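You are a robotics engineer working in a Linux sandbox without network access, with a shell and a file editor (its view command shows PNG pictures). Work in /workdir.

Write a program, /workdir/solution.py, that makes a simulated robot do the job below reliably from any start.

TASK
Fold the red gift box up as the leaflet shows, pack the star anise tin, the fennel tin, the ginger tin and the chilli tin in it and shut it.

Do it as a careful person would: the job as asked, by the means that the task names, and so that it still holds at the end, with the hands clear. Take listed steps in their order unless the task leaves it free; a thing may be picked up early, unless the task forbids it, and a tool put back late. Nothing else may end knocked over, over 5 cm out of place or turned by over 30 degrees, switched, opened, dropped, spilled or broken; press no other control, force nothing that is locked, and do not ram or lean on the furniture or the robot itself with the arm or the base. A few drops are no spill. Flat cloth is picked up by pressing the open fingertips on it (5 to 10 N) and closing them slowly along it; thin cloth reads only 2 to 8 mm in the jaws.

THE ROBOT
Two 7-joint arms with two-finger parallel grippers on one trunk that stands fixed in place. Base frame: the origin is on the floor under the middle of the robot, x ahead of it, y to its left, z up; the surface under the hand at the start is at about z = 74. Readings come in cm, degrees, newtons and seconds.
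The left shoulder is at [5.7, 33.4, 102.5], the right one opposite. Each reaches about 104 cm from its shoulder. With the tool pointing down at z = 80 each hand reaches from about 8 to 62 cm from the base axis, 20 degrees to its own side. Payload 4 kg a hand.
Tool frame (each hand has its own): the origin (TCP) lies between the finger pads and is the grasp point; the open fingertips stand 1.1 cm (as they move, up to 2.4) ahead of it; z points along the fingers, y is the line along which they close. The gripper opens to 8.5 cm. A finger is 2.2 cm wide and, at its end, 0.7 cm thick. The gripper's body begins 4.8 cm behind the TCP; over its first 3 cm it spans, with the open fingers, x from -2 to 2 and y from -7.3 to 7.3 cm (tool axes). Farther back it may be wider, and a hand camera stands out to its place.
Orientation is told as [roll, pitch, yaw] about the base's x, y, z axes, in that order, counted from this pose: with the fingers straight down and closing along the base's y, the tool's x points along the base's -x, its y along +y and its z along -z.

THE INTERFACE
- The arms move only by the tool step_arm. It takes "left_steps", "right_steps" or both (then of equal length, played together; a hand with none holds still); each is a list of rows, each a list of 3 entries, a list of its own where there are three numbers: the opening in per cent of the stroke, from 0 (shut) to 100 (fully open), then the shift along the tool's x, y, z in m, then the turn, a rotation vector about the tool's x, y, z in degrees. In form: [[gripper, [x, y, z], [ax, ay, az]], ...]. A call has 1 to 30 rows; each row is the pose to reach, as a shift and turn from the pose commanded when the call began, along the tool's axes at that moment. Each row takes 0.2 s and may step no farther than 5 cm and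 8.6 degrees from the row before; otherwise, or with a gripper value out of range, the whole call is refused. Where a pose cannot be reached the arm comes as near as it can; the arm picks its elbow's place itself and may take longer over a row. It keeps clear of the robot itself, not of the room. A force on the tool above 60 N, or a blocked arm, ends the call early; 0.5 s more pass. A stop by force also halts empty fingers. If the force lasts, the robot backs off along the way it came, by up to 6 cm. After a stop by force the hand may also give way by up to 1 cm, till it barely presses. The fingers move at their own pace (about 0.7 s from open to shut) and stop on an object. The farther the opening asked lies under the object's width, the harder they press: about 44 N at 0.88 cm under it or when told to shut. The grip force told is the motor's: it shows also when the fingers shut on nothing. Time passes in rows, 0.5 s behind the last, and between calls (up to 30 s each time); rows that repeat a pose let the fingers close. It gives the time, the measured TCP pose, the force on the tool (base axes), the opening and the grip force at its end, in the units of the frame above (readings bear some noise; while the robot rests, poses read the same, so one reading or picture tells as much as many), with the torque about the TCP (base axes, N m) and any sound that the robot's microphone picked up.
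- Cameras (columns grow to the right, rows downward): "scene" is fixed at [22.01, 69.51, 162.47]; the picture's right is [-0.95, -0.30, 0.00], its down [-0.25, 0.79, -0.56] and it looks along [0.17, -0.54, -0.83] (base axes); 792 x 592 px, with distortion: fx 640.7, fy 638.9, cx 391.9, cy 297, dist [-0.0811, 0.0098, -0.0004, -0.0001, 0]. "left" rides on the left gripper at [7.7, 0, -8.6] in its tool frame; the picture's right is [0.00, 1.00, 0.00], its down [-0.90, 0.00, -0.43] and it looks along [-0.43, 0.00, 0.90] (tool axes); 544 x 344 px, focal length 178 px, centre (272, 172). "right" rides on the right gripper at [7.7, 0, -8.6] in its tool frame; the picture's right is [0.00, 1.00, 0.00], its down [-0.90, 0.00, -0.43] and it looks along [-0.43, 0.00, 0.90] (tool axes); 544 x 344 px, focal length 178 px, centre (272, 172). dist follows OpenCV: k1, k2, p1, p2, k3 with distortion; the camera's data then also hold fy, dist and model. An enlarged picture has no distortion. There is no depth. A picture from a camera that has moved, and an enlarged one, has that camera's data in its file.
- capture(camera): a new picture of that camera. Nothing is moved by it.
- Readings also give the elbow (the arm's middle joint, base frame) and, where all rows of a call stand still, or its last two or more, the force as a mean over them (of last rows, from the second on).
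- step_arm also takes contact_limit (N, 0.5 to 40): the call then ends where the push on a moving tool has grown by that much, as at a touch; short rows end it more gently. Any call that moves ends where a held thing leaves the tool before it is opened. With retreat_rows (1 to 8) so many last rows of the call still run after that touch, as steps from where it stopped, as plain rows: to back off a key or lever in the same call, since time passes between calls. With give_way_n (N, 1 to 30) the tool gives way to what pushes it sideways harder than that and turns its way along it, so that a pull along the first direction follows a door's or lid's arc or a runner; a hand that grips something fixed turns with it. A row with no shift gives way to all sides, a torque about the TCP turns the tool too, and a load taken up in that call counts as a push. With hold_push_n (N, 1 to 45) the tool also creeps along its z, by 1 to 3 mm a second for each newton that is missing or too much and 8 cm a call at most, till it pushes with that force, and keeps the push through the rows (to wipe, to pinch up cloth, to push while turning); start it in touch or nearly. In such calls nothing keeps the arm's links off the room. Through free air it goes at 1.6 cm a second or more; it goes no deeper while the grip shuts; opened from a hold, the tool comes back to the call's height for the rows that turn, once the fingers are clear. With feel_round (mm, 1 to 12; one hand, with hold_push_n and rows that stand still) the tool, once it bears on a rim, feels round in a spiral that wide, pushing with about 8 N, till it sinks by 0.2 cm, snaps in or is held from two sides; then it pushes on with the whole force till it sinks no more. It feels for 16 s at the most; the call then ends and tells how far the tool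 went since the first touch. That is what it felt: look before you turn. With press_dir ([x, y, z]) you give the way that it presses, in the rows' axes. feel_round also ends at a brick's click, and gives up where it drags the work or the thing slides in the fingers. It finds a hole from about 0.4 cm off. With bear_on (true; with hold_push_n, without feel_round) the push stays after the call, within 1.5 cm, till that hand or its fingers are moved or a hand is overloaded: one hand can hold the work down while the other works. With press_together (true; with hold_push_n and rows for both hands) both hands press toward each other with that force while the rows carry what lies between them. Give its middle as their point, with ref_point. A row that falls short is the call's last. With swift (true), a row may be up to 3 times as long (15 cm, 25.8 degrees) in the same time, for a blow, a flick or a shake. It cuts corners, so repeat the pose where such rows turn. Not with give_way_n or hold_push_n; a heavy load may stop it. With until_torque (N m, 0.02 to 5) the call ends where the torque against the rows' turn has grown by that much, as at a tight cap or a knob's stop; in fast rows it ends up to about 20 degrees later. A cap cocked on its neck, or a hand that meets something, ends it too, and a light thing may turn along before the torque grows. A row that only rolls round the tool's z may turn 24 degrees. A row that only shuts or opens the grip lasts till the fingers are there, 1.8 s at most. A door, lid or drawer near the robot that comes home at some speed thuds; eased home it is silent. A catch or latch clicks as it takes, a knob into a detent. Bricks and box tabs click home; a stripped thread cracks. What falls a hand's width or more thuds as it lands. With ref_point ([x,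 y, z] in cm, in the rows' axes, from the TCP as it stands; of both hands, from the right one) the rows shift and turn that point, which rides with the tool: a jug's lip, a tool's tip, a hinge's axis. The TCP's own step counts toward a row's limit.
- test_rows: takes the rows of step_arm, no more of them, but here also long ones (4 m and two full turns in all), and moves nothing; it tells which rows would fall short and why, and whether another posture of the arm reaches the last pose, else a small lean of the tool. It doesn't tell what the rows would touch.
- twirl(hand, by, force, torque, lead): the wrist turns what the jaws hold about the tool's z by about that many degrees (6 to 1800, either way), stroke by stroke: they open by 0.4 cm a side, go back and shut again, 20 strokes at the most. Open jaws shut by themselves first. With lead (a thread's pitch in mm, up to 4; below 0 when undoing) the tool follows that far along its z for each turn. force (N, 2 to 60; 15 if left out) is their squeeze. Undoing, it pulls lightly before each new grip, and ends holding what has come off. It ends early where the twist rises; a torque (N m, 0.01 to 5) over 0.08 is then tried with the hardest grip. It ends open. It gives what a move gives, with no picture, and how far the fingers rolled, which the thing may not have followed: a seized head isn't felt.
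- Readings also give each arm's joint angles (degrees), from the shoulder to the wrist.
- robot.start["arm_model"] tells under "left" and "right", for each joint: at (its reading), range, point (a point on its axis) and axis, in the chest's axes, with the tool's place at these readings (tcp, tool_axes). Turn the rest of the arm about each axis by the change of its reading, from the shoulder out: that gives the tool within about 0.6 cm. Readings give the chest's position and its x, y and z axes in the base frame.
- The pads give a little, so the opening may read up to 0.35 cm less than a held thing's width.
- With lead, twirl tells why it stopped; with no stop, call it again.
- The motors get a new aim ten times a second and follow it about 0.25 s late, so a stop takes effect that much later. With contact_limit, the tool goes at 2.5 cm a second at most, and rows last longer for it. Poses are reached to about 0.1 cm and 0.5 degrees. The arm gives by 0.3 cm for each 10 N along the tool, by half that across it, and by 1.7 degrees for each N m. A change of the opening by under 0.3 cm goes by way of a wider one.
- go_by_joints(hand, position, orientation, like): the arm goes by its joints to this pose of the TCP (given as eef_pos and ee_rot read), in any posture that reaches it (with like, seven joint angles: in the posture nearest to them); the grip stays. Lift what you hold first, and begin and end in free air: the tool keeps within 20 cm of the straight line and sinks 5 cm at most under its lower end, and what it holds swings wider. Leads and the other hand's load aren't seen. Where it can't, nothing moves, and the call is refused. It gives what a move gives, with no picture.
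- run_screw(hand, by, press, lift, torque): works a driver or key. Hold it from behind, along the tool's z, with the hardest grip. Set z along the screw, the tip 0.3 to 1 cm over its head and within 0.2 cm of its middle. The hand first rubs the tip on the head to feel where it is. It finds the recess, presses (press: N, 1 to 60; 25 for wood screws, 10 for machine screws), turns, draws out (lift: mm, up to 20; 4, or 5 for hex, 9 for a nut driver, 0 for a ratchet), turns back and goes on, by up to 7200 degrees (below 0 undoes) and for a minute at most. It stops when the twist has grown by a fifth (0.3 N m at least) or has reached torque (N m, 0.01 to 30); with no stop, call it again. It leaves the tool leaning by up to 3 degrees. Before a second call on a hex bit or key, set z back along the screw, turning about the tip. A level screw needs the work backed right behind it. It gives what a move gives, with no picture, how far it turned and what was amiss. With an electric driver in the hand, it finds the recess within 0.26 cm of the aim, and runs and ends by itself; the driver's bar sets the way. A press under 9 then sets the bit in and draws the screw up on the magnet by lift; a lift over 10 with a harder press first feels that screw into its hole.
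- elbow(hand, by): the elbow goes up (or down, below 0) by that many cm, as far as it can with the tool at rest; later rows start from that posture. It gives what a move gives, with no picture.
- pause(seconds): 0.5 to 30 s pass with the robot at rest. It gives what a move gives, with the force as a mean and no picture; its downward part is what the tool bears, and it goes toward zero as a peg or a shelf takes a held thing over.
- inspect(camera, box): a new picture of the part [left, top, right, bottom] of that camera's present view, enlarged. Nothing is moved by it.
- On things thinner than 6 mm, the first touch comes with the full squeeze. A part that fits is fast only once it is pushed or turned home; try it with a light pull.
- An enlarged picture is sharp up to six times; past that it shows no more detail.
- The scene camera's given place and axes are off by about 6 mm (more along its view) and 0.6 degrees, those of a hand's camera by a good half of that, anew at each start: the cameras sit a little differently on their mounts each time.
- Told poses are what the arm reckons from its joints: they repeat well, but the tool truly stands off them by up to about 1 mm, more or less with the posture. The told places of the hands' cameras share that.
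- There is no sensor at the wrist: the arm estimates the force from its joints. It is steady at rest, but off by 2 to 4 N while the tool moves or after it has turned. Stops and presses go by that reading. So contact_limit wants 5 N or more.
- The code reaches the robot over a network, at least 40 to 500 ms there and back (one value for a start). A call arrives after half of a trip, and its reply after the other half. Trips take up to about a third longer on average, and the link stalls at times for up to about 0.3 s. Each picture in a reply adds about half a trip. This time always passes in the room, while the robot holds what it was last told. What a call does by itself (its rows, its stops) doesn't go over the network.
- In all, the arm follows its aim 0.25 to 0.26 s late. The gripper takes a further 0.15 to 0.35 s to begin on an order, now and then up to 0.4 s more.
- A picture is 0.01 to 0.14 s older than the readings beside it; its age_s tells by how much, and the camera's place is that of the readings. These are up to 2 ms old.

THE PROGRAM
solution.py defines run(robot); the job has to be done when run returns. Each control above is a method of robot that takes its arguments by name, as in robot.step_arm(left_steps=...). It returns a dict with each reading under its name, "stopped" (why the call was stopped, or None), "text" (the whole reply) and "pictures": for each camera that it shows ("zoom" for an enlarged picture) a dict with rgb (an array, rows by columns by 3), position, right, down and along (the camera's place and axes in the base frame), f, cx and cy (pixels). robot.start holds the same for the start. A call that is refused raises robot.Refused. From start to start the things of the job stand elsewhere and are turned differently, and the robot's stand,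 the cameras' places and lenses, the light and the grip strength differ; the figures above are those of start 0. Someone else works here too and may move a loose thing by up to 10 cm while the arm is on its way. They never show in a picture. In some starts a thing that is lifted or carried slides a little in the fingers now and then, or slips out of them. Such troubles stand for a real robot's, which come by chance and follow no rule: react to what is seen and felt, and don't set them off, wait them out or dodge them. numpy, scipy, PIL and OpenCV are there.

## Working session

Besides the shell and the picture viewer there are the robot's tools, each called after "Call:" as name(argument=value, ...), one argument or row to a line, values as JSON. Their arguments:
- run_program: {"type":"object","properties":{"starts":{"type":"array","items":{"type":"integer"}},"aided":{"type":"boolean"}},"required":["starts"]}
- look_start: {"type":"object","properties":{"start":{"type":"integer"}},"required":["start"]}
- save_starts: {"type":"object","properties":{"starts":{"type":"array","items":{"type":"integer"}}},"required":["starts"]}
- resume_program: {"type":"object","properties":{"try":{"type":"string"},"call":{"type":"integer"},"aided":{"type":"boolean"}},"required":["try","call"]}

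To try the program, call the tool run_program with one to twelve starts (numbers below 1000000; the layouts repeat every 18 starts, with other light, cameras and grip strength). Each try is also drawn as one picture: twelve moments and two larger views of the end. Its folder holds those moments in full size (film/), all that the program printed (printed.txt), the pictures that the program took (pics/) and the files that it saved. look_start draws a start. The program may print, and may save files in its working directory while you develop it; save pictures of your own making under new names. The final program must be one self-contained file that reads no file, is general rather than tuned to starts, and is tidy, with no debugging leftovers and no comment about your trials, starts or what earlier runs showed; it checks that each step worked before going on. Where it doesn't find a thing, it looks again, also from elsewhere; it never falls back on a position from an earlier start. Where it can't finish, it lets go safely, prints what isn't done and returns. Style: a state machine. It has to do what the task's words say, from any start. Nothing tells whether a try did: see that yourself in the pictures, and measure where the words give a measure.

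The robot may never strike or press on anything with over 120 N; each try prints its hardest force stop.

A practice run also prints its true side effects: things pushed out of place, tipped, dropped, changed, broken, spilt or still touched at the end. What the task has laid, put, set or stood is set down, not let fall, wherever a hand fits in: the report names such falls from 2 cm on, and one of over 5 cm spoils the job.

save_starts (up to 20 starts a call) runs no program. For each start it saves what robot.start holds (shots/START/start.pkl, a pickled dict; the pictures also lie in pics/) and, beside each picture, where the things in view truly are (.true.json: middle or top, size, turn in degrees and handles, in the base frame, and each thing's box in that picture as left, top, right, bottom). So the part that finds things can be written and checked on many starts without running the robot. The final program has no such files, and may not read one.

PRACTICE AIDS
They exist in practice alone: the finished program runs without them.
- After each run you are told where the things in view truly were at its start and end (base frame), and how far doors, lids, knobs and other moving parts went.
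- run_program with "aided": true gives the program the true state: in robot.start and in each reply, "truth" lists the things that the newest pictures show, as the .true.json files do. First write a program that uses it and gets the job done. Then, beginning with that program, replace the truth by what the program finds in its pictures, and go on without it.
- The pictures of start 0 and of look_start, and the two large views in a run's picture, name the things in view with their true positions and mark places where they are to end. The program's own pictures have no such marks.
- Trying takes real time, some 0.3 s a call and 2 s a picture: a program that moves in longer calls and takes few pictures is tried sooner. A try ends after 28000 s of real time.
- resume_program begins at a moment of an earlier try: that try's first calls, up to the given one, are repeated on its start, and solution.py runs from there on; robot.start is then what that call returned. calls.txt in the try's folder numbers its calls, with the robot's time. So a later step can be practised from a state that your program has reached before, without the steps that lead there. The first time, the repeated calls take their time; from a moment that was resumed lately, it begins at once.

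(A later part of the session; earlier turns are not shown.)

View /tmp/c.png

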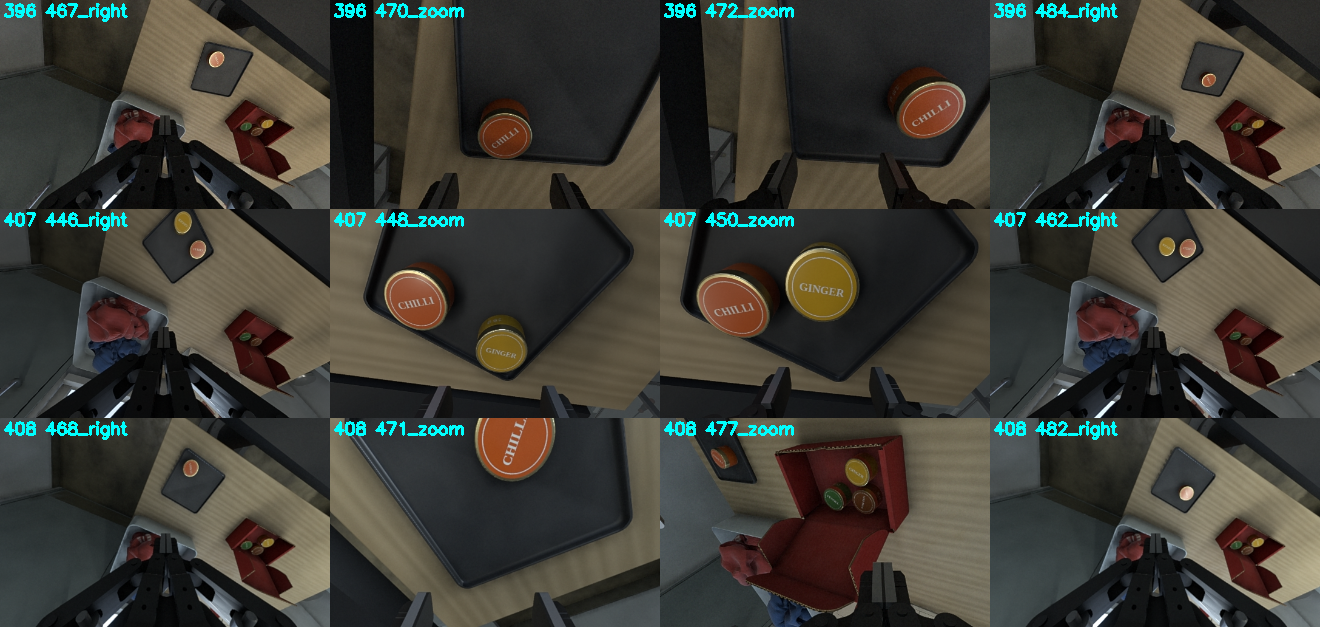

